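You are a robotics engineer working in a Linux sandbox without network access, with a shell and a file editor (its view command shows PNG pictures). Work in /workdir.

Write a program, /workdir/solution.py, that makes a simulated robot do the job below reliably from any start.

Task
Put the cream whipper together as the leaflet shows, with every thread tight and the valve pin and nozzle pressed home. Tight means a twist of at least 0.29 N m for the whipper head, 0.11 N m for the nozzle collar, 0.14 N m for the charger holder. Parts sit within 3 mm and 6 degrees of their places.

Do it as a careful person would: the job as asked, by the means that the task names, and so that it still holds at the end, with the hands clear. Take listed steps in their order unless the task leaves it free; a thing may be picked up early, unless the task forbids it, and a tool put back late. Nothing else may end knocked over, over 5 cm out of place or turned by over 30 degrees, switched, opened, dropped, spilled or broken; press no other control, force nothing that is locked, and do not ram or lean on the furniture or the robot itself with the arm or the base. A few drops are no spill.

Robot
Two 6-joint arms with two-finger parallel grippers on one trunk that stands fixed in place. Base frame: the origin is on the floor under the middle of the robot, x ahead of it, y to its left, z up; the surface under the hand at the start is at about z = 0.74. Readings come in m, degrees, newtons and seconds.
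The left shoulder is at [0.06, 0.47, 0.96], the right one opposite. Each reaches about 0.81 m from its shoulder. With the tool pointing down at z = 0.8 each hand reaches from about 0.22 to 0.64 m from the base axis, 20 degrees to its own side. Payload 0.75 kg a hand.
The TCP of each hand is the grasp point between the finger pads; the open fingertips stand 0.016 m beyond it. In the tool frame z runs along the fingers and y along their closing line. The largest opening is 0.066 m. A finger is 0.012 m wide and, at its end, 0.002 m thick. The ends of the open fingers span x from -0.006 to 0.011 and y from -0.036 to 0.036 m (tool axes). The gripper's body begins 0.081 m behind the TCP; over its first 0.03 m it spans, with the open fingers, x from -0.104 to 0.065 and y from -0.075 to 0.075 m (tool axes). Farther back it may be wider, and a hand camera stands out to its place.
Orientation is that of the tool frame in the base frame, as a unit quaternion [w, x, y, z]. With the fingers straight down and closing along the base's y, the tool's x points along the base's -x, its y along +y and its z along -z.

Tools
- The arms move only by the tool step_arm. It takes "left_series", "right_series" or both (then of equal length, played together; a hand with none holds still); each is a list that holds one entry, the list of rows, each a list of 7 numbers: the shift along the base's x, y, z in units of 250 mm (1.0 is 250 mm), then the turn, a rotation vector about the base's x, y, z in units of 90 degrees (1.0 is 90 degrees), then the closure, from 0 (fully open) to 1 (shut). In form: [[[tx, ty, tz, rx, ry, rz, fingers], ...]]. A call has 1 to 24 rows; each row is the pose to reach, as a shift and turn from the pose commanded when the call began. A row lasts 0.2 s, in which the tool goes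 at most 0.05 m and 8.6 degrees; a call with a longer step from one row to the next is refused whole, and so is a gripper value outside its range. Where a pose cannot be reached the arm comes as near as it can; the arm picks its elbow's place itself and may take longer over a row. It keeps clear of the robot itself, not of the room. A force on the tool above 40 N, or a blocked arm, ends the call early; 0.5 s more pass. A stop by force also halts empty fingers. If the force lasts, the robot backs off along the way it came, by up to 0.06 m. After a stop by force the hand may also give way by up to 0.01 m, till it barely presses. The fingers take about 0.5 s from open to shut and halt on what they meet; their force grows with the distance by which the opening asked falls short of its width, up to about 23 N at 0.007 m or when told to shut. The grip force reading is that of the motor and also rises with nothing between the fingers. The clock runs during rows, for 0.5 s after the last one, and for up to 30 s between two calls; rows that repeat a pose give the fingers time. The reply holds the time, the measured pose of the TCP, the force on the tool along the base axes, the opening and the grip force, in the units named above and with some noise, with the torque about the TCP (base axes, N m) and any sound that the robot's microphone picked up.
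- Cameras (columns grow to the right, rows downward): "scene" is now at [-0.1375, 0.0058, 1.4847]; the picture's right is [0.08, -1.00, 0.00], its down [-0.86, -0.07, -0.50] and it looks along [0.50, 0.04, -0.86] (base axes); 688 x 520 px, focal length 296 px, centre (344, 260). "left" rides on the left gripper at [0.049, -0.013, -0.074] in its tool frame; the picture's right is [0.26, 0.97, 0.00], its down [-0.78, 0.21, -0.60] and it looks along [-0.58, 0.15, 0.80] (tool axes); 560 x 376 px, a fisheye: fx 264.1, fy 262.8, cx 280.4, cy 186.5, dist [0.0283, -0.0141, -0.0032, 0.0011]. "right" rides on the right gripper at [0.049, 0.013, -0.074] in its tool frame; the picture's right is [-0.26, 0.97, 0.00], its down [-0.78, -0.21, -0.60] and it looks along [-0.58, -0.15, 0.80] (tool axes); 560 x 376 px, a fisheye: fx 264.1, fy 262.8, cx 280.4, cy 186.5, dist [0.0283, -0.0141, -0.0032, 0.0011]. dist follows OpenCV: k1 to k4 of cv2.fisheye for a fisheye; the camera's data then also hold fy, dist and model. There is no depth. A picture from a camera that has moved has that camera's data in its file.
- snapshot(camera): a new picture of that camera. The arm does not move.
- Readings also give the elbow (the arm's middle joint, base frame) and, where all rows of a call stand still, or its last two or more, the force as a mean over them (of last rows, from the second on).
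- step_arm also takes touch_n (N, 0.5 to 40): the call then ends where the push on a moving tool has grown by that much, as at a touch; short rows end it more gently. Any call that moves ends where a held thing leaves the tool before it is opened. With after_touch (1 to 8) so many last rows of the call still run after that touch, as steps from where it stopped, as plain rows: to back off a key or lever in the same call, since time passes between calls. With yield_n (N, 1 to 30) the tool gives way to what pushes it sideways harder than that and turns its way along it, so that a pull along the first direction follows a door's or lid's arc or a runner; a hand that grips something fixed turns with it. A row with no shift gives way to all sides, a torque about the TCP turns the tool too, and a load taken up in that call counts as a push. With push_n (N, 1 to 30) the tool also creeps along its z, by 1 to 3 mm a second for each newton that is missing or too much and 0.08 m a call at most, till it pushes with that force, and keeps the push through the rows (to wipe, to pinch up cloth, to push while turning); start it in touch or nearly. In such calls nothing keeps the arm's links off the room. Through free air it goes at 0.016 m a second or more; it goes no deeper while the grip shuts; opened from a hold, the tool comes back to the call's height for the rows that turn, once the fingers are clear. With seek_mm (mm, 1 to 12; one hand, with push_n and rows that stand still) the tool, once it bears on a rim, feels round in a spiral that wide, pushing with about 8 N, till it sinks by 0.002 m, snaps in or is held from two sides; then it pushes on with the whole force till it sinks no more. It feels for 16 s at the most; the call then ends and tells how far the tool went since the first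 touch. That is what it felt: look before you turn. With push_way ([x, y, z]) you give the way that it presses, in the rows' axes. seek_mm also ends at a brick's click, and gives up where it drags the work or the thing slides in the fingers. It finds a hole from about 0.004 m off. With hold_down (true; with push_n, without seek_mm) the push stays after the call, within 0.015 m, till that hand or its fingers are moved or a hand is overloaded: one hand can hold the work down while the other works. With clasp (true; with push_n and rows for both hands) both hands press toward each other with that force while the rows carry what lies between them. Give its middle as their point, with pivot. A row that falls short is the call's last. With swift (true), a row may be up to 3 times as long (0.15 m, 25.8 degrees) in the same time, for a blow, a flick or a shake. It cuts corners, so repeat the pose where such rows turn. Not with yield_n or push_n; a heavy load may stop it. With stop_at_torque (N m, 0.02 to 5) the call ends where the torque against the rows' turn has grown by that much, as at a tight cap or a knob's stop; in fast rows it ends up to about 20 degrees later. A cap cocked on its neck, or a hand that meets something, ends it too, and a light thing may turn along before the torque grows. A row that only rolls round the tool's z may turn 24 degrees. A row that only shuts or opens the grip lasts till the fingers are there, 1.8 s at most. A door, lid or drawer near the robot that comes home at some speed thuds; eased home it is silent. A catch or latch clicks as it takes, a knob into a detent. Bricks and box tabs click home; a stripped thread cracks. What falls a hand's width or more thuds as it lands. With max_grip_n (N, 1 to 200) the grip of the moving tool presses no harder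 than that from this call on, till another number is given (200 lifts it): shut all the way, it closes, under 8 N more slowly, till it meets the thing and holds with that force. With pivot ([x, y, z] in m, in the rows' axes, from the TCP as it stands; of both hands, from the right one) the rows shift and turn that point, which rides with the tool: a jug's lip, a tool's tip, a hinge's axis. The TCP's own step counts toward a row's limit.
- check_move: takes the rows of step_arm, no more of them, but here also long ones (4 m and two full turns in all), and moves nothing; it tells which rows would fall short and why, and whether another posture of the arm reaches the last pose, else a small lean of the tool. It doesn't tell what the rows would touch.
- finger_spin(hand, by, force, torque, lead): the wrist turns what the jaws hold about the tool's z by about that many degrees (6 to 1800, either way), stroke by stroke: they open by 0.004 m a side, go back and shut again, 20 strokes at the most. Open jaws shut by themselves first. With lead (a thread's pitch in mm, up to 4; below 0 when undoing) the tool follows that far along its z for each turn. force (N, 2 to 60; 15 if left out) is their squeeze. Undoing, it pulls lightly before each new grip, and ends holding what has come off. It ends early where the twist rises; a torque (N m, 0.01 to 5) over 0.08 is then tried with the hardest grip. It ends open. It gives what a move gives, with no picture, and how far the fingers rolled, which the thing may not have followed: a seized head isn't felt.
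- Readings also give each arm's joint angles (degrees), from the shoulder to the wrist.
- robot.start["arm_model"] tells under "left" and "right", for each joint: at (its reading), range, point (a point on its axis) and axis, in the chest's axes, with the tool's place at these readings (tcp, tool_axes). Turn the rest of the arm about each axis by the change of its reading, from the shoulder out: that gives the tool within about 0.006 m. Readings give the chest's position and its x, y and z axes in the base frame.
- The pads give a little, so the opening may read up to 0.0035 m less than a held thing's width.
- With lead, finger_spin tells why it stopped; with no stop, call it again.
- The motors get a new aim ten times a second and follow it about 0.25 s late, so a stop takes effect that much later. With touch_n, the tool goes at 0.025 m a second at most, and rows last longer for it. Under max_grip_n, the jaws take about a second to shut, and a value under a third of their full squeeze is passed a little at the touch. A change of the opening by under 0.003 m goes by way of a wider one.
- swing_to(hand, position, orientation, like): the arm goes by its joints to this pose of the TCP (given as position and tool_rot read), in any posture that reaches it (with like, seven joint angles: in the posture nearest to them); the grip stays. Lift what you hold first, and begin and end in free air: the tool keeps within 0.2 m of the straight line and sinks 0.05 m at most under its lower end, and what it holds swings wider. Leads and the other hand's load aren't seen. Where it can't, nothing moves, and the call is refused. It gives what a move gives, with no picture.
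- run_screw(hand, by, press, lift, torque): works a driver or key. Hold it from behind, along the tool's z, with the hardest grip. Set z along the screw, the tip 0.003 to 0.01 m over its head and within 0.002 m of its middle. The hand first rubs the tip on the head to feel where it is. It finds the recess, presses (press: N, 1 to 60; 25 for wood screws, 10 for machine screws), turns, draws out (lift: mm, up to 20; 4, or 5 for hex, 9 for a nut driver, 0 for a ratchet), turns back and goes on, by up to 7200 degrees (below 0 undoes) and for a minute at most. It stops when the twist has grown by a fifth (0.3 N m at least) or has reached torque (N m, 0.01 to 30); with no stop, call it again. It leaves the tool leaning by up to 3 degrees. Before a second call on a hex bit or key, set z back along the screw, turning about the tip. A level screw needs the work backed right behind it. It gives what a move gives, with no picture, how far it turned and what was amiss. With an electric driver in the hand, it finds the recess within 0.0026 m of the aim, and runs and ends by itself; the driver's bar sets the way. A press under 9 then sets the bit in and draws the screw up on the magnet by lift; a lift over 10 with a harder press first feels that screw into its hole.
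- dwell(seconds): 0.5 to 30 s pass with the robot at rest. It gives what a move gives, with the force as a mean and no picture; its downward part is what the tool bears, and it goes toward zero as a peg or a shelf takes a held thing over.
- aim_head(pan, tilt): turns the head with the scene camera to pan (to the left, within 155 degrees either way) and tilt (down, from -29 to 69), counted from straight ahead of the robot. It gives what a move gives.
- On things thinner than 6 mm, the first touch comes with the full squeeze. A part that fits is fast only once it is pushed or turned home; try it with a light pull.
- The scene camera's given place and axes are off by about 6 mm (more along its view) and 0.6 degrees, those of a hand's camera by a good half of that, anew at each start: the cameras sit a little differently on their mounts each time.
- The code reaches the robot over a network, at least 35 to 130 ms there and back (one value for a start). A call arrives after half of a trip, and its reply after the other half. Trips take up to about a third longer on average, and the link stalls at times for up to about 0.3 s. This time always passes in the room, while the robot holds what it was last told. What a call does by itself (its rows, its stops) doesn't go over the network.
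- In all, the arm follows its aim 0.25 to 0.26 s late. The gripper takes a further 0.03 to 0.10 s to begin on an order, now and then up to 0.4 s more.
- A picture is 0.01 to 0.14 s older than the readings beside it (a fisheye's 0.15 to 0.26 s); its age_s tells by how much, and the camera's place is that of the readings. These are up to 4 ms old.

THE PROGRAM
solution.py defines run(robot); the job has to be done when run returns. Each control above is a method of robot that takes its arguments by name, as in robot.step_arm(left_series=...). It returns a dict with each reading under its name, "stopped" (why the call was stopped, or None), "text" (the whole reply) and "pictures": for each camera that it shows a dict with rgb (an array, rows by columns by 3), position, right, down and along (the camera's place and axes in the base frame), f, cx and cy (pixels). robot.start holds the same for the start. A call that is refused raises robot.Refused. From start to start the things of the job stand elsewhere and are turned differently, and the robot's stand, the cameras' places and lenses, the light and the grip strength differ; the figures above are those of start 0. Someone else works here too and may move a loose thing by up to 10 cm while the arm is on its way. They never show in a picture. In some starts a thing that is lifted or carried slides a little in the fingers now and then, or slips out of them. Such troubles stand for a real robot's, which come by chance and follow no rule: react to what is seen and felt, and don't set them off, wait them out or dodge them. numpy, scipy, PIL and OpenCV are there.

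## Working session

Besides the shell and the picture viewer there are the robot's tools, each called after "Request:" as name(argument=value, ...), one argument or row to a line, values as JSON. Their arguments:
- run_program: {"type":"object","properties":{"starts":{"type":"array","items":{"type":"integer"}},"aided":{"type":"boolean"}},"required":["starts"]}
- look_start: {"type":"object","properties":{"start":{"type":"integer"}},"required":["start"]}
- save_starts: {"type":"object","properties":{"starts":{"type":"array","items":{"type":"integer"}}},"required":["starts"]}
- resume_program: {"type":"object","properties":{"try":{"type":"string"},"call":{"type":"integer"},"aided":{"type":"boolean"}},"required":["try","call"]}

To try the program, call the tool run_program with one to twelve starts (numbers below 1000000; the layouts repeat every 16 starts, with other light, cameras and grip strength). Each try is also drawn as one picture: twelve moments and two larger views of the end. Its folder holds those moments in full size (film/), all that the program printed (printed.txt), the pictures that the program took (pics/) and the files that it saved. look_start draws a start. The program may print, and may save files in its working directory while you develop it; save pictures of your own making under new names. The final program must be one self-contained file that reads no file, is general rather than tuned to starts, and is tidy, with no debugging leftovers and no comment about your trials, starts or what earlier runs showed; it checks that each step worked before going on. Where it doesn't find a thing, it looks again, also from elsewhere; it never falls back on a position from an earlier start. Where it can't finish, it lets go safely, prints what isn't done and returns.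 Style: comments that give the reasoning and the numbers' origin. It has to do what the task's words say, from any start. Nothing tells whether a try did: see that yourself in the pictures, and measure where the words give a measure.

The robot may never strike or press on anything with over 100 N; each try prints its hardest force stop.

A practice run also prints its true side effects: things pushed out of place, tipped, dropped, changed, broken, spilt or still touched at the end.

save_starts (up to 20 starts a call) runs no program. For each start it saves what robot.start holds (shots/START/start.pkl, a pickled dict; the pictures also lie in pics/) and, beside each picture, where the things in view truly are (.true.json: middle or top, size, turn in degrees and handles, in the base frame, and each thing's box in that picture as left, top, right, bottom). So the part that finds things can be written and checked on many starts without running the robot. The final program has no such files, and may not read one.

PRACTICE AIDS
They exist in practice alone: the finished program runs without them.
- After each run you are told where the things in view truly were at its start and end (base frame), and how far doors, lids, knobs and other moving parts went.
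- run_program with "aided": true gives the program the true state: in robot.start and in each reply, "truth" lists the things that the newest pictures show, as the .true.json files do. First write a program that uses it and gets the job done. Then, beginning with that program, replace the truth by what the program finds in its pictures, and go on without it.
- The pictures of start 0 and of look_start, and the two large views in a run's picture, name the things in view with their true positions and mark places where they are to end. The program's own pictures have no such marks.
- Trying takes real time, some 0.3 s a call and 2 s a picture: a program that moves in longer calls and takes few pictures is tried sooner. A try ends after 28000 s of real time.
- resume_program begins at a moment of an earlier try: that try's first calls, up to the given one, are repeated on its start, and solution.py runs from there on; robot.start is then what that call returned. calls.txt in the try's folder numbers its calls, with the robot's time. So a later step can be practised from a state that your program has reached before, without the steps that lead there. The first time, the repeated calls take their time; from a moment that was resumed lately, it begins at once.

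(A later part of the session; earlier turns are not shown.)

```bash
cd /workdir/dev; wc -l src/*; cat build.sh
```

```text
   186 src/10_kin.py
   209 src/20_shapes.py
   131 src/25_picture.py
   259 src/30_world.py
   177 src/35_find.py
   152 src/40_drive.py
   237 src/50_arm.py
   385 src/60_hands.py
   469 src/70_job.py
  2205 total
#!/bin/sh
# usage: build.sh [probe.py]  (no argument: the final file)
cd /workdir/dev
if [ -n "$1" ]; then cat src/*.py hook.py "$1" > ../solution.py; else cat src/*.py > ../solution.py; fi
python3 -c "compile(open('/workdir/solution.py').read(),'s','exec')"
```

```bash
cd /workdir/dev; cat src/70_job*
```

```text
# ---------------------------------------------------------------------------------------------
# The job.
# ---------------------------------------------------------------------------------------------

class Seat:
    """Where a part goes, in mm in the frame of the part that bears it.

    On its way down the part's foot passes the `rims`, comes to `rest`, and is pressed or
    screwed `home`. A thread has the `twist` (N m) that the task asks for.
    """

    def __init__(self, base, aside, rims, rest, home, twist=None):
        self.base, self.aside, self.twist = base, aside * MM, twist
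        self.rims, self.rest, self.home = np.array(rims) * MM, rest * MM, home * MM


SEATS = {  # in the leaflet's order
    "gasket": Seat("bottle", 0, [151.3], 130, 130),
    "sieve": Seat("bottle", 0, [151.3], 128, 128),
    "head": Seat("bottle", 0, [159.5], 144, 138, twist=0.29),
    "pin": Seat("head", OUTLET, [41.7], 39, 34),
    "collar": Seat("head", OUTLET, [56, 41.7], 38, 33, twist=0.11),
    "nozzle": Seat("collar", 0, [38.5], 32, 28),
    "holder": Seat("head", INLET, [44.4], 39, 33, twist=0.14),
}
# A hand's camera sees a strip 0.16 m deep and 0.6 m wide: how far from the front edge, and its y.
STRIPS = {"left": [(0.08, 0.25), (0.28, 0.25)],
          "right": [(0.08, -0.15), (0.22, -0.15), (0.22, -0.4), (0.08, -0.4)]}
ROLL = 165 * DEG  # the wrist rolls 175 degrees either way
TILTS = (0, np.pi / 2, np.pi)  # upright, lying and upside down
ATTEMPTS = 8


class Job:
    """The right hand assembles. The left one hands it far parts, and holds the bottle."""

    def __init__(self, robot):
        self.link = Link(robot)
        self.world = World(self.link)
        self.left, self.right = (Hand(self.world, hand) for hand in HANDS)
        self.hands = self.right, self.left
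        self.front = None  # the x of the table's front edge
        self.done = []

    # -- looking round ----------------------------------------------------------------------------

    def views(self):
        """Pictures of the whole table: the scene camera's, then some from each hand."""
        world = self.world
        self.left.park()
        self.right.park()
        self.link.call("aim_head", pan=0, tilt=55)
        scene = Picture("scene", self.link.call("snapshot", camera="scene")["pictures"]["scene"])
        world.prepare(scene)
        if self.front is None:
            finder = Finder(world, [scene])
            world.put("tray", "table", finder.tray(), spread(0, 2, 5, 0))
            world.fit(scene, "tray")
            world.stand("leaflet", finder.leaflet(), 8)
            self.front = finder.front()
        world.loosen("tray", spread(0, 1, 3, 0))
        taken = []
        for hand in (self.left, self.right):
            tray = world.pose("tray")[:3, 3]
            # Three rolls over the tray show the joints' offsets; the others cover the table.
            aims = [(tray, yaw) for yaw in (0, 80, -80)] + [
                (np.r_[self.front + ahead, y, tray[2]], 0) for ahead, y in STRIPS[hand.hand]]
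            for point, yaw in aims:
                point = point + world.random.uniform(-0.02, 0.02, 3) * [1, 1, 0]
                try:
                    hand.gaze(point, 0.3, (yaw + np.arange(-20, 21, 10)) * DEG, SHAPES)
                except Trouble:
                    continue
                picture = hand.snapshot()
                world.fit(picture, "tray")
                taken.append((picture, inverse(world.pose("tray")) @ picture.pose))
            hand.park()
        world.aim(scene)
        for picture, from_tray in taken:
            picture.pose = world.pose("tray") @ from_tray
        return [scene] + [picture for picture, _ in taken]

    def survey(self):
        """Finds the bottle and every part that is not on it, however it stands or lies."""
        world = self.world
        # A part that was missed once on its seat may only have moved with the bottle.
        stack = [name for name in world.riders("bottle") if world.missed[name] < 2]
        loose = [name for name in PARTS[1:] if name not in stack]
        last = {name: world.local(name) for name in PARTS
                if world.parent.get(name) == "table" and not world.missed[name]}
        for name in loose:
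            world.parent.pop(name, None)
        if "bottle" in world.parent:
            world.stand("bottle", world.pose("bottle"), 4)
        # The head makes the bottle 4 cm taller, and all that follows it another 6.
        world.unseen = (SHAPES["bottle"].height + 0.04 * ("head" in stack)
                        + 0.06 * ("collar" in stack))
        try:
            finder = Finder(world, self.views())
        finally:
            world.unseen = 0
        within_reach = (self.front + 0.035, self.front + 0.47), (-0.6, 0.5)
        finder.identify(["bottle"] + loose, within_reach, last)

    # -- making room ------------------------------------------------------------------------------

    def loose(self):
        """The parts, other than the bottle, that are on the table or the tray."""
        return [name for name in PARTS[1:] if self.world.parent[name] == "table"]

    def place(self, name):
        return self.world.pose(name)[:3, 3]

    def free_spots(self, name):
        """Spots on the table or the tray with room for this part, and how much room."""
        world, radius = self.world, SHAPES[name].radius
        spots = sheet((self.front + 0.035 + radius, self.front + 0.3), (-0.55, 0.3), (0, 0), 0.01)
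        spots[:, 2] = world.ground(spots)
        spots = carry(world.pose("table"), spots)
        room = Room(world, "left", world.riders(name)).distances(spots + 5 * MM * UP) - radius
        return spots[room > 0.012], room[room > 0.012]

    def bottle_costs(self, spots):
        """How ill these spots suit the work; from 9 on they don't do at all.

        The right hand reaches the holder's top up to 0.5 m from its shoulder, the level left
        one the bottle up to 0.725 m from its own. A hand needs 0.12 m beside the bottle.
        """
        crowd = sum(np.maximum(0.12 - apart(spots, self.place(name)), 0) for name in self.loose())
        right, left = (apart(spots, hand.chain.shoulder) for hand in self.hands)
        beyond = np.maximum(right - 0.5, left - 0.725)
        return (4 * crowd + np.maximum(0.68 - left, 0) + 0.3 * (self.world.ground(spots) > 0)
                + 15 * np.maximum(beyond + 0.012, 0) + 9 * (beyond > 0))

    def spots(self, name, shun="bottle"):
        """Where to move a part, best first: to where the right hand works from straight above.

        Failing that, an upright part must at least get nearer, and any other just room to turn.
        """
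        spots, room = self.free_spots(name)
        moved = apart(spots, self.place(name))
        if name == "bottle":
            costs = self.bottle_costs(spots) + 0.3 * moved
        else:
            reach, now = (apart(at, self.right.chain.shoulder) for at in (spots, self.place(name)))
            near = np.minimum(apart(spots, self.place("bottle")), apart(spots, self.place(shun)))
            costs = (moved - 4 * np.minimum(room, 0.04) + 3 * np.maximum(0.125 - near, 0)
                     + np.maximum(reach - 0.5, 0) + reach * (reach > 0.555))
            useless = (moved < 0.03) | (reach > max(0.555, now - 0.05))
            costs += 9 * ((reach < 0.28) | (near < 0.09) | useless)
        fallen = self.world.pose(name)[2, 2] < 0.9
        return spots[[k for k in np.argsort(costs) if costs[k] < 9 or fallen]]

    @staticmethod
    def reached(hand, spots, count=40):
        """The first few of these spots that are near the arm and lie 3 cm from each other."""
        spots, kept = spots[apart(spots, hand.chain.shoulder) < 0.68], []
        while len(spots) and len(kept) < count:
            kept.append(spots[0])
            spots = spots[apart(spots, spots[0]) > 0.029]
        return kept

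    def resting(self, hand, grip, tool, spot, tilt):
        """The best pose at this spot, `tilt` from upright, for a part held with `tool`, or None."""
        R = max((rot_exp(way * tilt * unit(tool[:3, 1] * [1, 1, 0])) for way in (1, -1)),
                key=lambda R: -(R @ tool[:3, 2])[2])
        poses = [SHAPES[grip.name].resting(spot, rot_z(heading) @ R) for heading in ROUND]
        if tilt:  # a hand that leans 45 degrees one way, then the other, turns it a quarter further
            leans = np.array([-1, 1]) * (tilt - np.pi / 4)
            poses = [P for P in poses if any(
                taker.plan(grip, leans, P=P) for taker in {hand, self.right})]
        return hand.placing(grip, tool, poses, 0.03)

    def set_down(self, hand, spots, tilts):
        for tilt, spot in product(tilts, spots):
            P = self.resting(hand, hand.held, hand.in_hand(), spot, tilt)
            if P is not None:
                return hand.put_down(P)
        raise Trouble(f"the {hand.held.name} cannot be set down as it is held")

    def relocate(self, name, spots):
        """Moves a part to one of these spots, as near to upright as can be. False if it can't."""
        world = self.world
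        grip = CAPPED if name == world.parent["head"] else GRIPS[name]
        P = world.pose(name)
        for tilt, hand in product(TILTS[:1 + (P[2, 2] < 0.9) + (P[2, 2] < -0.5)], self.hands):
            ways = [hand.plan(grip, [lean]) for lean in ROUND if abs(abs(lean) - tilt) < 50 * DEG]
            tools = [(way, hand.grip_pose(grip, *way)[0]) for way in ways if way]
            reached = self.reached(hand, spots)
            # Leaning the hand by 15 degrees counts as much as eight places down the list. So does
            # having the camera, 30 degrees off the fingers, look along the part: that shows little.
            tries = [(k + 30 * lean_of(T) + 8 * (abs(np.sin(way[1] - 30 * DEG)) < 0.4),
                      way, inverse(P) @ T, spot)
                     for way, T in tools for k, spot in enumerate(reached)]
            for _, way, tool, spot in sorted(tries, key=first):
                if self.resting(hand, grip, tool, spot, tilt) is not None:
                    (self.left if hand is self.right else self.right).park()
                    if hand.take(grip, way):
                        hand.lift()
                        self.set_down(hand, [spot] + reached, [tilt])
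                    hand.park()
                    return True
        return False

    def shift(self, name, spots):
        """Moves a part toward these spots, or else one of the neighbours that hem it in."""
        near = sorted((apart(self.place(other), self.place(name)), other) for other in self.loose())
        if not (self.relocate(name, spots) or any(self.relocate(other, self.spots(other, name))
                                                  for far, other in near if 0 < far < 0.13)):
            raise Trouble(f"neither hand can move the {name}")

    def arrange(self, name):
        """Has the bottle stand where both hands reach it, with a way in for the left one."""
        for _ in range(8):
            foot, spots = self.place("bottle"), self.spots("bottle")
            # A bare bottle is moved for a clear gain, one with its head on only out of need.
            gain = self.bottle_costs(foot) - min(self.bottle_costs(spots), default=9)
            worth = 0.15 if "head" in self.loose() else 9.1
            if self.world.pose("bottle")[2, 2] < 0.9:
                self.shift("bottle", spots)
            elif gain > worth and self.relocate("bottle", spots):
                continue
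            elif not SEATS[name].twist or self.left.way_in(foot, [name]) is not None:
                return
            else:
                # The left hand's body passes 44 mm over the table, so only taller parts matter.
                tall = [part for part in ("holder", "head", "collar", "sieve", "nozzle")
                        if part in self.loose() and part != name]
                part = next((part for k, part in enumerate(tall) if self.left.way_in(
                    foot, [name] + tall[:k + 1]) is not None), "bottle")
                spots = self.spots(part)
                self.shift(part, spots[apart(spots, foot) > 0.02] if part == "bottle"
                           else spots[spots[:, 1] < foot[1]])
        raise Trouble("there is no room to work in")

    def fetch(self, name):
        """Gets a part into the right hand. One with a thread must lie on the wrist's axis."""
        leans = np.array([0] if SEATS[name].twist else [0, -15]) * DEG
        for _ in range(10):
            way = self.world.pose(name)[2, 2] > 0.9 and self.right.plan(GRIPS[name], leans)
            if not way:
                self.shift(name, self.spots(name))
            elif self.right.take(GRIPS[name], way):
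                return self.right.lift()
        raise Trouble(f"the right hand cannot get at the {name}")

    # -- assembling -------------------------------------------------------------------------------

    def target(self, name, height):
        seat = SEATS[name]
        return pose(carry(self.world.pose(seat.base), [seat.aside, 0, height]))

    def height(self, name):
        return (inverse(self.world.pose(SEATS[name].base)) @ self.world.pose(name))[2, 3]

    def wound(self, T):
        """How much of the right wrist's clockwise roll is used up in this pose."""
        q = self.right.joints(T, 0)
        return 0 if q is None else q[5] + ROLL

    def insert(self, name):
        """Takes the held part down over or into its seat, and again if it catches on a rim."""
        hand, seat = self.right, SEATS[name]
        top = self.target(name, seat.rims[0])
        poses = [top @ pose(R=rot_z(yaw)) for yaw in ROUND]
        P = hand.placing(hand.held, hand.in_hand(), poses, 0.03,
                         lambda P, T: self.wound(T) if seat.twist else 0)
        if P is None:
            raise Trouble(f"the right hand cannot bring the {name} to its seat")
        hand.bring(P, 0.03)
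        hand.look(name, seat.base)
        gripped = hand.in_hand()
        # The gasket, with 1 mm of play, looks 0.4 mm nearer to the camera than it is.
        lead = 0.4 * MM * (name == "gasket") * hand.pose()[:3, 0] * [1, 1, 0]
        for _ in range(7):
            hand.settle(hand.tool_for(self.target(name, seat.rims[0] + 0.01)), 1.5 * MM)
            hand.look(name, seat.base)
            if hand.swivel(gripped) > 12 * DEG or (seat.twist and not hand.centred()):
                raise Trouble(f"the {name} has slid in the fingers")
            if all(self.passes(name, rim, lead) for rim in seat.rims):
                hand.lower(self.target(name, seat.rest))
                hand.feel()
                hand.look(name)
                if self.height(name) < seat.rest + max(2.5 * MM, (seat.rims[-1] - seat.rest) / 5):
                    return self.attach(name)
            # The same move would miss much the same way again, so the next one aims against that.
            P, top = self.world.pose(name), self.target(name, seat.rims[0])
            miss = (carry(P, hand.held.middle) - top[:3, 3]) * [1, 1, 0]
            lead = np.clip(lead - 0.6 * miss, -1.5 * MM, 1.5 * MM)
            # A cocked part would lever the bottle over if the hand turned before it is clear.
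            low = carry(P, SHAPES[name].hull)[:, 2].min()
            hand.line(shifted(hand.pose(), UP * max(0, top[2, 3] + 6 * MM - low)), 0.003)
            hand.look(name, seat.base)
        raise Trouble(f"the {name} does not go into its seat")

    def passes(self, name, rim, lead):
        """Takes the held part through a rim.

        One that catches there stays high and pushes back, or it swivels in the fingers.
        """
        hand, before = self.right, self.right.in_hand()
        hand.dip(shifted(self.target(name, rim), lead), 4 * MM, 4 * MM)
        hand.look(name, SEATS[name].base)
        stuck = self.height(name) > rim - 1.3 * MM and hand.drive.force[2] > 5
        return not stuck and hand.swivel(before) < (1.5 if SHAPES[name].radius > 0.02 else 4) * DEG

    def attach(self, name):
        """From now on the part rides on its seat's axis."""
        world, seat = self.world, SEATS[name]
        local = inverse(world.pose(seat.base)) @ world.pose(name)
        world.put(name, seat.base, pose([seat.aside, 0, local[2, 3]], rot_z(yaw_of(local))),
                  spread(0.3, 3, 0.3, 2))

    def sink(self, name, depth):
        """Notes that a part on its seat may have gone down by about this much."""
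        world, seat = self.world, SEATS[name]
        local = world.local(name)
        world.put(name, seat.base, shifted(local, -UP * min(depth, local[2, 3] - seat.home)),
                  spread(0.3, 3, 0.3, 2))

    def press(self, name):
        """Presses harder step by step; the catch takes 10 to 16 N. True once it has been heard.

        A part that has swivelled between the pads jams. A new grip across the last one rights it.
        """
        hand = self.right
        for again in range(4):
            if again:
                closing = hand.pose()[:3, 1]
                hand.let_go()
                self.retake(name, lambda T: 2 * abs(T[:3, 1] @ closing))
            for push in (8, 13, 18, 22, 26):
                if "snap" not in self.link.heard:
                    hand.drive.bear(push, 2)
            self.sink(name, SEATS[name].rest - SEATS[name].home)
            if "snap" in self.link.heard:
                return True
        return False

    def stroke(self, name, push, limit):
        """Turns the held part clockwise as far as the wrist goes. True if it has met resistance."""
        drive, world = self.right.drive, self.world
        drive.bear(push, 2)
        start, stop = drive.q[5], None
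        while not stop and drive.q[5] < ROLL - 25 * DEG:
            angle = min(90 * DEG, ROLL - 20 * DEG - drive.q[5])
            stop = drive.roll(angle, 4 * DEG, stop_at_torque=limit)
        turned = drive.q[5] - start
        world.base[name] = world.base[name] @ pose(R=rot_z(-turned))
        self.sink(name, 1.7 * MM * turned / (2 * np.pi))
        if stop and "torque grew" not in stop:
            self.right.check(stop)
        return bool(stop)

    def tighten(self, name):
        """Turns on in small steps. True once the twist is safely over what the task asks.

        The reading holds the wrist's friction, 0.03 N m and up to a third of the load.
        """
        drive, asked = self.right.drive, SEATS[name].twist
        twists = [0, 0]
        while (np.mean(twists[-3:]) < 1.6 * asked + 0.03 and drive.q[5] < ROLL + 5 * DEG
               and len(twists) < 36):
            self.right.check(drive.roll(1.5 * DEG, 0.5 * DEG))
            twists.append(drive.twist)
        drive.roll(-drive.twist / 0.15 * DEG, DEG)  # the wrist gives 1 degree for 0.15 N m
        return np.convolve(twists, np.ones(3) / 3).max() > 1.3 * asked + 0.03

    def regrip(self, name):
        """Winds the wrist back for another stroke."""
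        if SHAPES[name].bulges:  # the fingers have to pass over the head's lever
            self.right.let_go()
            self.retake(name, self.wound)
        else:
            self.right.rewind(-ROLL)

    def retake(self, name, cost):
        """Grips a part that is on its seat, in the tool pose that costs least."""
        hand, grip = self.right, GRIPS[name]
        for _ in range(3):
            way = hand.plan(grip, [0], cost)
            if way and hand.take(grip, way):
                return
        raise Trouble(f"the right hand cannot get at the {name}")

    def screw(self, name):
        """One stroke starts the thread, with a push that keeps the bottle from turning along."""
        limit = 0.7 * SEATS[name].twist
        if not self.left.held:
            self.stroke(name, 12, limit)
            self.right.drive.bear(10, 2)
            self.left.hold()
        for _ in range(10):  # the longest thread takes five strokes
            self.regrip(name)
            if self.stroke(name, 6, limit) and self.tighten(name):
                self.right.drive.bear(10, 2)
                return self.left.withdraw()
        raise Trouble(f"the {name} does not get tight")

    def mount(self, name):
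        """Does one step of the leaflet, or what is left of it, and checks it in a picture."""
        world, hand, seat = self.world, self.right, SEATS[name]
        if world.parent[name] == seat.base:
            self.retake(name, self.wound)
        else:
            self.link.heard = ""
            self.arrange(name)
            self.fetch(name)
            self.insert(name)
        if seat.twist:
            self.screw(name)
        felt = seat.twist or (seat.home < seat.rest and self.press(name))
        hand.let_go()
        hand.examine(name)
        # One picture tells a height to about 2.5 mm; a tight thread or a catch says more.
        if abs(self.height(name) - seat.home) > (4 if felt else 2.5) * MM:
            raise Trouble(f"the {name} is not home")

    # -- the whole --------------------------------------------------------------------------------

    def free_hands(self):
        """Sets down what is being carried, and takes the hands away from everything else.

        The left one goes first, so that the right one still steadies the bottle.
        """
        for hand in (self.left, self.right):
            if hand.carries() and hand.drive.width > hand.held.width / 2:
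                name = hand.held.name
                with suppress(Trouble):  # it may be as high as the arm goes
                    hand.line(shifted(hand.pose(), 0.03 * UP))
                free = self.free_spots(name)[0]
                free = free[np.argsort(apart(free, self.place(name)))]
                spots = self.reached(hand, self.spots(name), 20) + self.reached(hand, free)
                self.set_down(hand, spots, TILTS)
            hand.withdraw()

    def do(self):
        """Each step gets several attempts, with a fresh look round after each that fails."""
        fresh = False
        for name in SEATS:
            for attempt in range(ATTEMPTS):
                try:
                    if attempt:
                        self.free_hands()
                    if attempt or not fresh:
                        self.survey()
                        fresh = True
                    self.mount(name)
                    self.done.append(name)
                    break
                except Trouble as why:
                    print(f"{name}: {why}")
            else:
                return


def run(robot):
    job = Job(robot)
    job.do()
    missing = [name for name in SEATS if name not in job.done]
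    for _ in range(ATTEMPTS):
        try:
            job.free_hands()
            break
        except Trouble as why:
            print(why)
    print("Not done: " + ", ".join(missing) if missing else "The cream whipper is assembled.")
```

```bash
cd /workdir/dev; cat src/60_hands*
```

```text
# ---------------------------------------------------------------------------------------------
# What one hand does: take a part, set it down, lower it into a seat, hold the bottle.
# ---------------------------------------------------------------------------------------------

TIP = 16.5 * MM  # the fingertips stand this far beyond the TCP


class Grip:
    """A way to hold a part: the pads lie on it from `low` to `high`, `width` apart (mm)."""

    def __init__(self, name, low, high, width):
        self.name = name
        self.low, self.high, self.width = low * MM, high * MM, width * MM
        self.middle = UP * (self.low + self.high) / 2
        self.opening = min(OPEN, self.width + 14 * MM)

    def tool(self, yaw, lean):
        """The tool's pose in the part's frame: the pads are always square to the part's axis."""
        R = rot_z(yaw) @ DOWN @ rot_y(lean)
        # Fingers that come from the side reach 7 mm past the axis, or it would squeeze out.
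        past = (self.high - self.low) / 2 * abs(np.cos(lean)) + 7 * MM * abs(np.sin(lean))
        return pose(self.middle - R[:, 2] * (TIP - past), R)


GRIPS = {grip.name: grip for grip in (
    Grip("bottle", 140, 151, 47.5), Grip("gasket", 0.5, 7.4, 59.4), Grip("sieve", 24, 31, 46.6),
    Grip("head", 14, 29, 60), Grip("pin", 12, 21, 12), Grip("collar", 14, 27, 24),
    Grip("nozzle", 3, 12.6, 18.4), Grip("holder", 65, 78, 24.8))}
# The left hand holds the bottle from the side. At this height its body passes over the small
# parts and under the turning right hand.
WAIST = Grip("bottle", 106, 118, 66)
CAPPED = Grip("bottle", 152, 167, 60)  # once the head is screwed on, the bottle is carried by that


class Hand(Arm):
    def __init__(self, world, hand):
        super().__init__(world, hand)
        self.held = None  # the grip in which a part is held
        self.failed = []  # the (name, attitude) of each grip that did not get its part

    def carries(self):
        return self.held is not None and self.world.parent[self.held.name] == self.hand

    def doubt(self, name, times):
        """Allows for a part having slid in the fingers, or its stack having been nudged."""
        world = self.world
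        if world.parent[name] == self.hand:
            pads = carry(world.local(name), self.held.middle)
            play = np.array([0.2 * DEG, DEG, 0.5 * DEG, MM, 0.1 * MM, MM])
            world.loosen(name, times * play, pads)
        else:
            world.loosen(world.lowest(name), times * spread(0, 2, 1.5, 0))

    def look(self, *needed, skip=None):
        """Takes a picture and matches all known things to it; those named must be found."""
        world, picture = self.world, self.snapshot()
        for name in needed:
            self.doubt(name, 1)
        eye = picture.pose[:3, 3]
        names = sorted(set(world.things()) - {"leaflet", skip}, key=lambda name: (
            np.linalg.norm(world.pose(name)[:3, 3] - eye) / (SHAPES[name].radius + 0.02)))
        shares = {name: world.fit(picture, name) for name in names}
        for name in needed:
            seen = max(shares[part] for part in world.riders(name)) >= FITS
            if not (seen or self.regain(picture, name)):
                raise Trouble(f"the {name} is not where it was")
        return picture

    def regain(self, picture, name):
        """Searches more widely. A held part that has met something swivels between the pads."""
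        world = self.world
        if world.parent[name] != self.hand:
            self.doubt(name, 4)
            return world.fit(picture, name) >= FITS

        def enter(local):
            world.put(name, self.hand, local, spread())
            self.doubt(name, 4)

        local = world.local(name)
        pads = pose(carry(local, self.held.middle))
        # Something fits by chance among many poses, so a swivel has to fit clearly better.
        options = [(0.15 * (a != 0) + abs(a) / 400,
                    pads @ pose(R=rot_y(a * DEG)) @ inverse(pads) @ local)
                   for a in sorted(range(-60, 61, 10), key=abs)]
        return world.choose(picture, name, options, enter)

    def examine(self, name):
        """Finds from close by how a part stands and is turned. True if it is as was thought.

        From afar a lying part looks much the same end for end, and the head's round edges fit
        whichever way its lever points. Shares differ by some 0.06 by chance, so a part only
        counts as newly fallen, or as upside down, if that fits better by twice as much.
        """
        world, shape = self.world, SHAPES[name]
        before, local, parent = world.pose(name), world.local(name), world.parent[name]
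        poses = [local @ pose(R=rot_z(yaw)) for yaw in (ROUND if shape.bulges else [0])]
        world.missed[name] += 1
        if parent == "table":
            options = [(0.12 * (P[2, 2] < -0.5), P) for P in poses]
            if abs(local[2, 2]) < 0.5:
                options.append((0.03, local @ pose(2 * shape.middle, rot_y(np.pi))))
            others = TUMBLED if local[2, 2] > 0.5 else UPRIGHT + TUMBLED
            options += [(0.12 * (R[2, 2] < 0.5), shape.resting(carry(local, shape.middle), R))
                        for R in others if shape.stays(R)]
            picture = self.look(skip=name)
            if not world.choose(picture, name, options, partial(world.stand, name, doubt=6)):
                raise Trouble(f"the {name} is not where it was")
        else:
            picture = self.look(name)
            if shape.bulges:
                enter = partial(world.put, name, parent, doubt=spread(0.3, 8, 0.3, 2))
                world.choose(picture, name, [(0, P) for P in poses], enter)
        del world.missed[name]
        return np.linalg.norm(twist_between(before, world.pose(name))[:3]) < 12 * DEG

    def best(self, options, grip):
        """Of these (cost, tool pose, way back, tag), the cheapest that is in reach and has room."""
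        gaps, found = None, []
        for cost, T, back, tag in sorted(options, key=first):
            if found and cost > min(found)[0]:
                break
            joints = [self.joints(shifted(T, shift), 8 * DEG)
                      for shift in (0, back / 2, back, -0.04 * T[:3, 2])]
            if all(q is not None for q in joints):
                if not gaps:
                    room = Room(self.world, self.hand, gripped=grip.name)
                    gaps = [self.clearance(room, width) for width in (grip.width, grip.opening)]
                least = min(gaps[0](joints[0]), *map(gaps[1], joints))
                if least > 1.5 * MM:
                    cost += 30 * max(0, 0.015 - least) + 0.05 * abs(joints[0] - self.drive.q).sum()
                    found.append((cost, len(found), tag))
        return min(found)[2] if found else None

    # -- taking ---------------------------------------------------------------------------------

    def grip_pose(self, grip, yaw, lean, P=None):
        """Where the tool must be for this grip, and the way back from it that frees the view."""
        P = self.world.pose(grip.name) if P is None else P
        T = P @ grip.tool(yaw, lean)
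        hull = carry(P, self.world.hull(grip.name))[:, 2]
        tips = carry(T, self.hand_points(grip.width)[:2 * len(FINGER)])[:, 2].min()
        T = shifted(T, UP * max(0, hull.min() + 0.5 * MM - tips))
        return T, T[:3, 2] * (hull.max() + 0.02 - tips) / min(T[2, 2], -0.5)

    def plan(self, grip, leans, cost=lambda T: 0, P=None):
        """The best (yaw, lean) for taking a part from where it is, or from P; or None."""
        options, P = [], self.world.pose(grip.name) if P is None else P
        outward = unit((P[:3, 3] - self.chain.shoulder) * [1, 1, 0])
        for way in product(ROUND, leans):
            R = P[:3, :3] @ grip.tool(*way)[:3, :3]
            if R[2, 2] < -np.cos(55 * DEG) and abs(R[2, 1]) < np.sin(10 * DEG):
                T, back = self.grip_pose(grip, *way, P)
                # The arm strays most toward and from its shoulder, so a wide part is best
                # gripped across that line.
                narrow = (grip.width > 0.055) * abs(R[:, 1] @ outward)
                tried = sum(name == grip.name and np.linalg.norm(rot_log(R @ Q.T)) < 25 * DEG
                            for name, Q in self.failed)
                price = 2 * lean_of(T) + 0.5 * narrow + 0.6 * tried + cost(T)
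                options.append((price, T, back, way))
        return self.best(options, grip)

    def take(self, grip, way):
        """Comes from above, looks twice on the way and shuts the fingers on the part.

        Returns False instead if the part turns out to lie so that this grip does not suit it.
        """
        name, drive = grip.name, self.drive
        self.travel(self.joints(shifted(*self.grip_pose(grip, *way)), 0))
        if not self.examine(name):
            return False
        drive.grip(grip.opening)
        self.failed.append((name, self.pose()[:3, :3]))
        for _ in range(3):
            for height in (12 * MM, 4 * MM):
                T = self.grip_pose(grip, *way)[0]
                depth = grip.high - grip.low if abs(way[1]) < 20 * DEG else grip.width
                self.settle(shifted(T, -T[:3, 2] * (depth + height)), height / 5 + 0.4 * MM)
                if height > 10 * MM:
                    self.look(name)
            self.line(T, 0.005, free=False)
            # Coming up short means that a finger has landed on something: never push on.
            if (T[:3, 3] - self.pose()[:3, 3]) @ T[:3, 2] < 4 * MM:
                break
        else:
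            raise Trouble(f"the fingers do not get round the {name}")
        self.shut(grip, T)
        self.failed.pop()
        return True

    def shut(self, grip, T):
        """Grips at T. The fingers centre themselves along their closing line, and deep is safe."""
        for _ in range(4):
            miss = carry(inverse(self.pose()), T[:3, 3]) / MM
            if np.linalg.norm((miss + [0, 0, 0.6]) / [1.2, 2, 1.8]) < 1:
                break
            self.line(T, free=False)
        self.drive.grip(0)
        self.held = grip
        self.feel()

    def rewind(self, roll):
        """Opens round an upright part, rolls the wrist to this reading and grips anew."""
        grip, drive = self.held, self.drive

        def around():
            P, R = self.world.pose(grip.name), self.pose()[:3, :3]
            return pose(carry(P, grip.tool(0, 0)[:3, 3]), turn_onto(R[:, 2], -P[:3, 2]) @ R)

        drive.bear(0)
        drive.grip(grip.width + 10 * MM)
        self.line(shifted(around(), 5 * MM * UP))
        self.check(drive.roll(roll - drive.q[5], 20 * DEG))
        self.look(grip.name)
        self.line(around())
        self.shut(grip, around())

    def feel(self):
        # The pads give by up to 3.5 mm.
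        if not -4.5 * MM < self.drive.width - self.held.width < 1.5 * MM:
            grip, self.held = self.held, None
            raise Trouble(f"the {grip.name} is not in the grip")

    def lift(self):
        """Once the pads have shut on a part, it lies midway between them and square to them."""
        world, grip = self.world, self.held
        local = inverse(self.pose()) @ world.pose(grip.name)
        pads = carry(local, grip.middle) * [1, 0, 1]
        R = turn_onto(local[:3, 2], unit(local[:3, 2] * [1, 0, 1])) @ local[:3, :3]
        world.put(grip.name, self.hand, pose(pads - R @ grip.middle, R), spread())
        world.loosen(grip.name, np.array([0.7 * DEG, DEG, 2 * DEG, 0, 0.4 * MM, 0]), pads)
        self.line(shifted(self.pose(), 0.025 * UP))
        self.feel()
        self.look(grip.name)

    # -- placing --------------------------------------------------------------------------------

    def placing(self, grip, tool, poses, rise, cost=lambda P, T: 0):
        """Of these poses for a part held with `tool`, the one that suits the arm best, or None."""
        options = [(cost(P, P @ tool), P @ tool, rise * UP, P) for P in poses]
        return self.best(options, grip)

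    def in_hand(self):
        """The tool's pose in the held part's frame."""
        return inverse(self.world.local(self.held.name))

    def swivel(self, before):
        """How far the held part's axis has tipped in the fingers since `in_hand` gave `before`."""
        return np.arccos(min(1, before[2, :3] @ self.in_hand()[2, :3]))

    def centred(self):
        """Whether the held part would turn about its own axis as the wrist rolls."""
        local = self.world.local(self.held.name)
        return np.hypot(*local[:2, 3]) < 3.5 * MM and local[2, 2] < -np.cos(3.5 * DEG)

    def bring(self, P, rise, **options):
        self.travel(self.joints(shifted(P @ self.in_hand(), rise * UP), 0), **options)
        self.feel()

    def tool_for(self, P):
        """The tool's pose that brings the held part's axis to P's, turned as little as can be."""
        now = self.world.pose(self.held.name)
        return pose(P[:3, 3], turn_onto(now[:3, 2], P[:3, 2]) @ now[:3, :3]) @ self.in_hand()

    def dip(self, P, above, below):
        """Takes the held part's foot down through P, which is a rim, within about 0.3 mm.

        Every joint that moves adds some 0.6 mm of chance. So the base and the wrist first take
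        out the sideways error one by one, and then the shoulder alone makes the way down.
        """
        drive, T = self.drive, self.tool_for(P)
        through = self.straight(T)[-1]
        lever = np.linalg.norm((T[:3, 3] - self.chain.shoulder)[:2])
        start = shifted(T, self.chain.jacobian(through)[3:, 1] * -above / lever)
        self.settle(start, 1.2 * MM)
        foot = self.world.local(self.held.name)[:3, 3]
        for _ in range(8):
            J, here = self.chain.jacobian(drive.q), self.pose()
            J = (J[3:] - skew(here[:3, :3] @ foot) @ J[:3])[:, [0, 1, 4]]
            turns = np.linalg.solve(J, P[:3, 3] - carry(here, foot)) * [1, 0, 1]
            turns *= abs(turns) * np.linalg.norm(J, axis=0) > 0.3 * MM
            if not turns.any():
                break
            self.check(drive.follow([drive.q, drive.q + [turns[0], 0, 0, 0, turns[2], 0]]))
        depth = carry(self.pose(), foot)[2] - P[2, 3] + below
        self.check(drive.follow([drive.q, drive.q + np.eye(6)[1] * depth / lever], 0.003, False))

    def lower(self, P):
        """Lowers the held part toward P till it is there or rests; returns the height left."""
        stalls = 0
        for _ in range(20):
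            height = self.world.pose(self.held.name)[2, 3] - P[2, 3]
            if height < 0.3 * MM or stalls == 2:
                break
            step = min(height + 1.5 * MM, 5 * MM)  # blocked, 5 mm press with about 9 N
            self.line(self.tool_for(shifted(P, UP * (height - step))), 0.003, free=False)
            sunk = height + P[2, 3] - self.world.pose(self.held.name)[2, 3]
            stalls = stalls + 1 if sunk < 0.25 * step else 0
        return height

    def put_down(self, P):
        """Sets the held part down in this pose on the table or the tray."""
        world, name = self.world, self.held.name
        self.bring(P, 0.025, margin=0.018, low=True)
        with suppress(Trouble):  # what is felt between the pads can be set down by feel as well
            self.look(name)
        self.settle(self.tool_for(shifted(P, 6 * MM * UP)), 1.5 * MM)
        self.lower(P)
        world.hand_over(name, "table")
        world.stand(name, world.local(name), 1.5)
        self.let_go()
        self.examine(name)

    def let_go(self):
        """Takes the load off, opens a little and draws back till the part is in view."""
        grip, self.held = self.held, None
        self.drive.bear(0)
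        self.drive.grip(min(OPEN, grip.width + 10 * MM))
        T = self.pose()
        hull = carry(inverse(T) @ self.world.pose(grip.name), self.world.hull(grip.name))
        self.line(shifted(T, -T[:3, 2] * (TIP - hull[:, 2].min() + 0.018)), 0.008)
        self.drive.grip(OPEN)

    # -- holding the bottle -----------------------------------------------------------------------

    @staticmethod
    def beside(foot, heading, back):
        """The level tool pose, camera below, with the bottle's axis `back` beyond the TCP."""
        R = rot_z(heading) @ rot_y(-90 * DEG) @ DOWN
        return pose(foot + WAIST.middle - back * R[:, 2], R)

    def way_in(self, foot, gone=()):
        """The best heading for holding a bottle that stands at `foot`, or None."""
        room = Room(self.world, self.hand, [*self.world.riders("bottle"), *gone])
        gap = self.clearance(room, OPEN)
        straight = np.arctan2(*(foot - self.chain.shoulder)[1::-1])
        options = []
        for turn in np.arange(-40, 41, 10) * DEG:
            joints = [self.joints(self.beside(foot, straight + turn, back), 4 * DEG, bend=-1)
                      for back in (0.005, 0.04, 0.08)]
            if all(q is not None for q in joints):
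                least = min(gap(q) for q in joints)
                if least > 3 * MM:
                    options.append((abs(turn) + 60 * max(0, 0.015 - least), straight + turn))
        return min(options)[1] if options else None

    def hold(self):
        """Grips the bottle, which the other hand keeps still: it fills the open fingers."""
        world = self.world
        heading = self.way_in(world.pose("bottle")[:3, 3])
        if heading is None:
            raise Trouble(f"the {self.hand} hand has no way to the bottle")

        def beside(back):
            return self.beside(world.pose("bottle")[:3, 3], heading, back)

        self.park(level=True)
        self.travel(self.joints(beside(0.08), 0), 0.02)
        for _ in range(3):
            for back in (0.05, 0.03):
                self.look("bottle")
                self.settle(beside(back))
            self.line(beside(0.005), 0.003, free=False)
            if self.miss(beside(0.005)) < 5 * MM:
                self.drive.grip(0)
                self.held = WAIST
                return self.feel()
            self.line(beside(0.06), 0.005)
        raise Trouble("the fingers do not get round the bottle")

    def withdraw(self):
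        """Opens the fingers, whatever they hold, draws straight back and parks."""
        self.held = None
        self.drive.grip(min(OPEN, self.drive.width + 10 * MM))
        for back in (0.075, 0.04, 0.02):
            T = self.pose()
            T = shifted(T, -back * T[:3, 2])
            if T[2, 3] < 1.1 and self.joints(T) is not None:
                with suppress(Trouble):  # the way to the parking place may be free all the same
                    self.line(T, 0.005)
                break
        self.drive.grip(OPEN)
        self.park()
```

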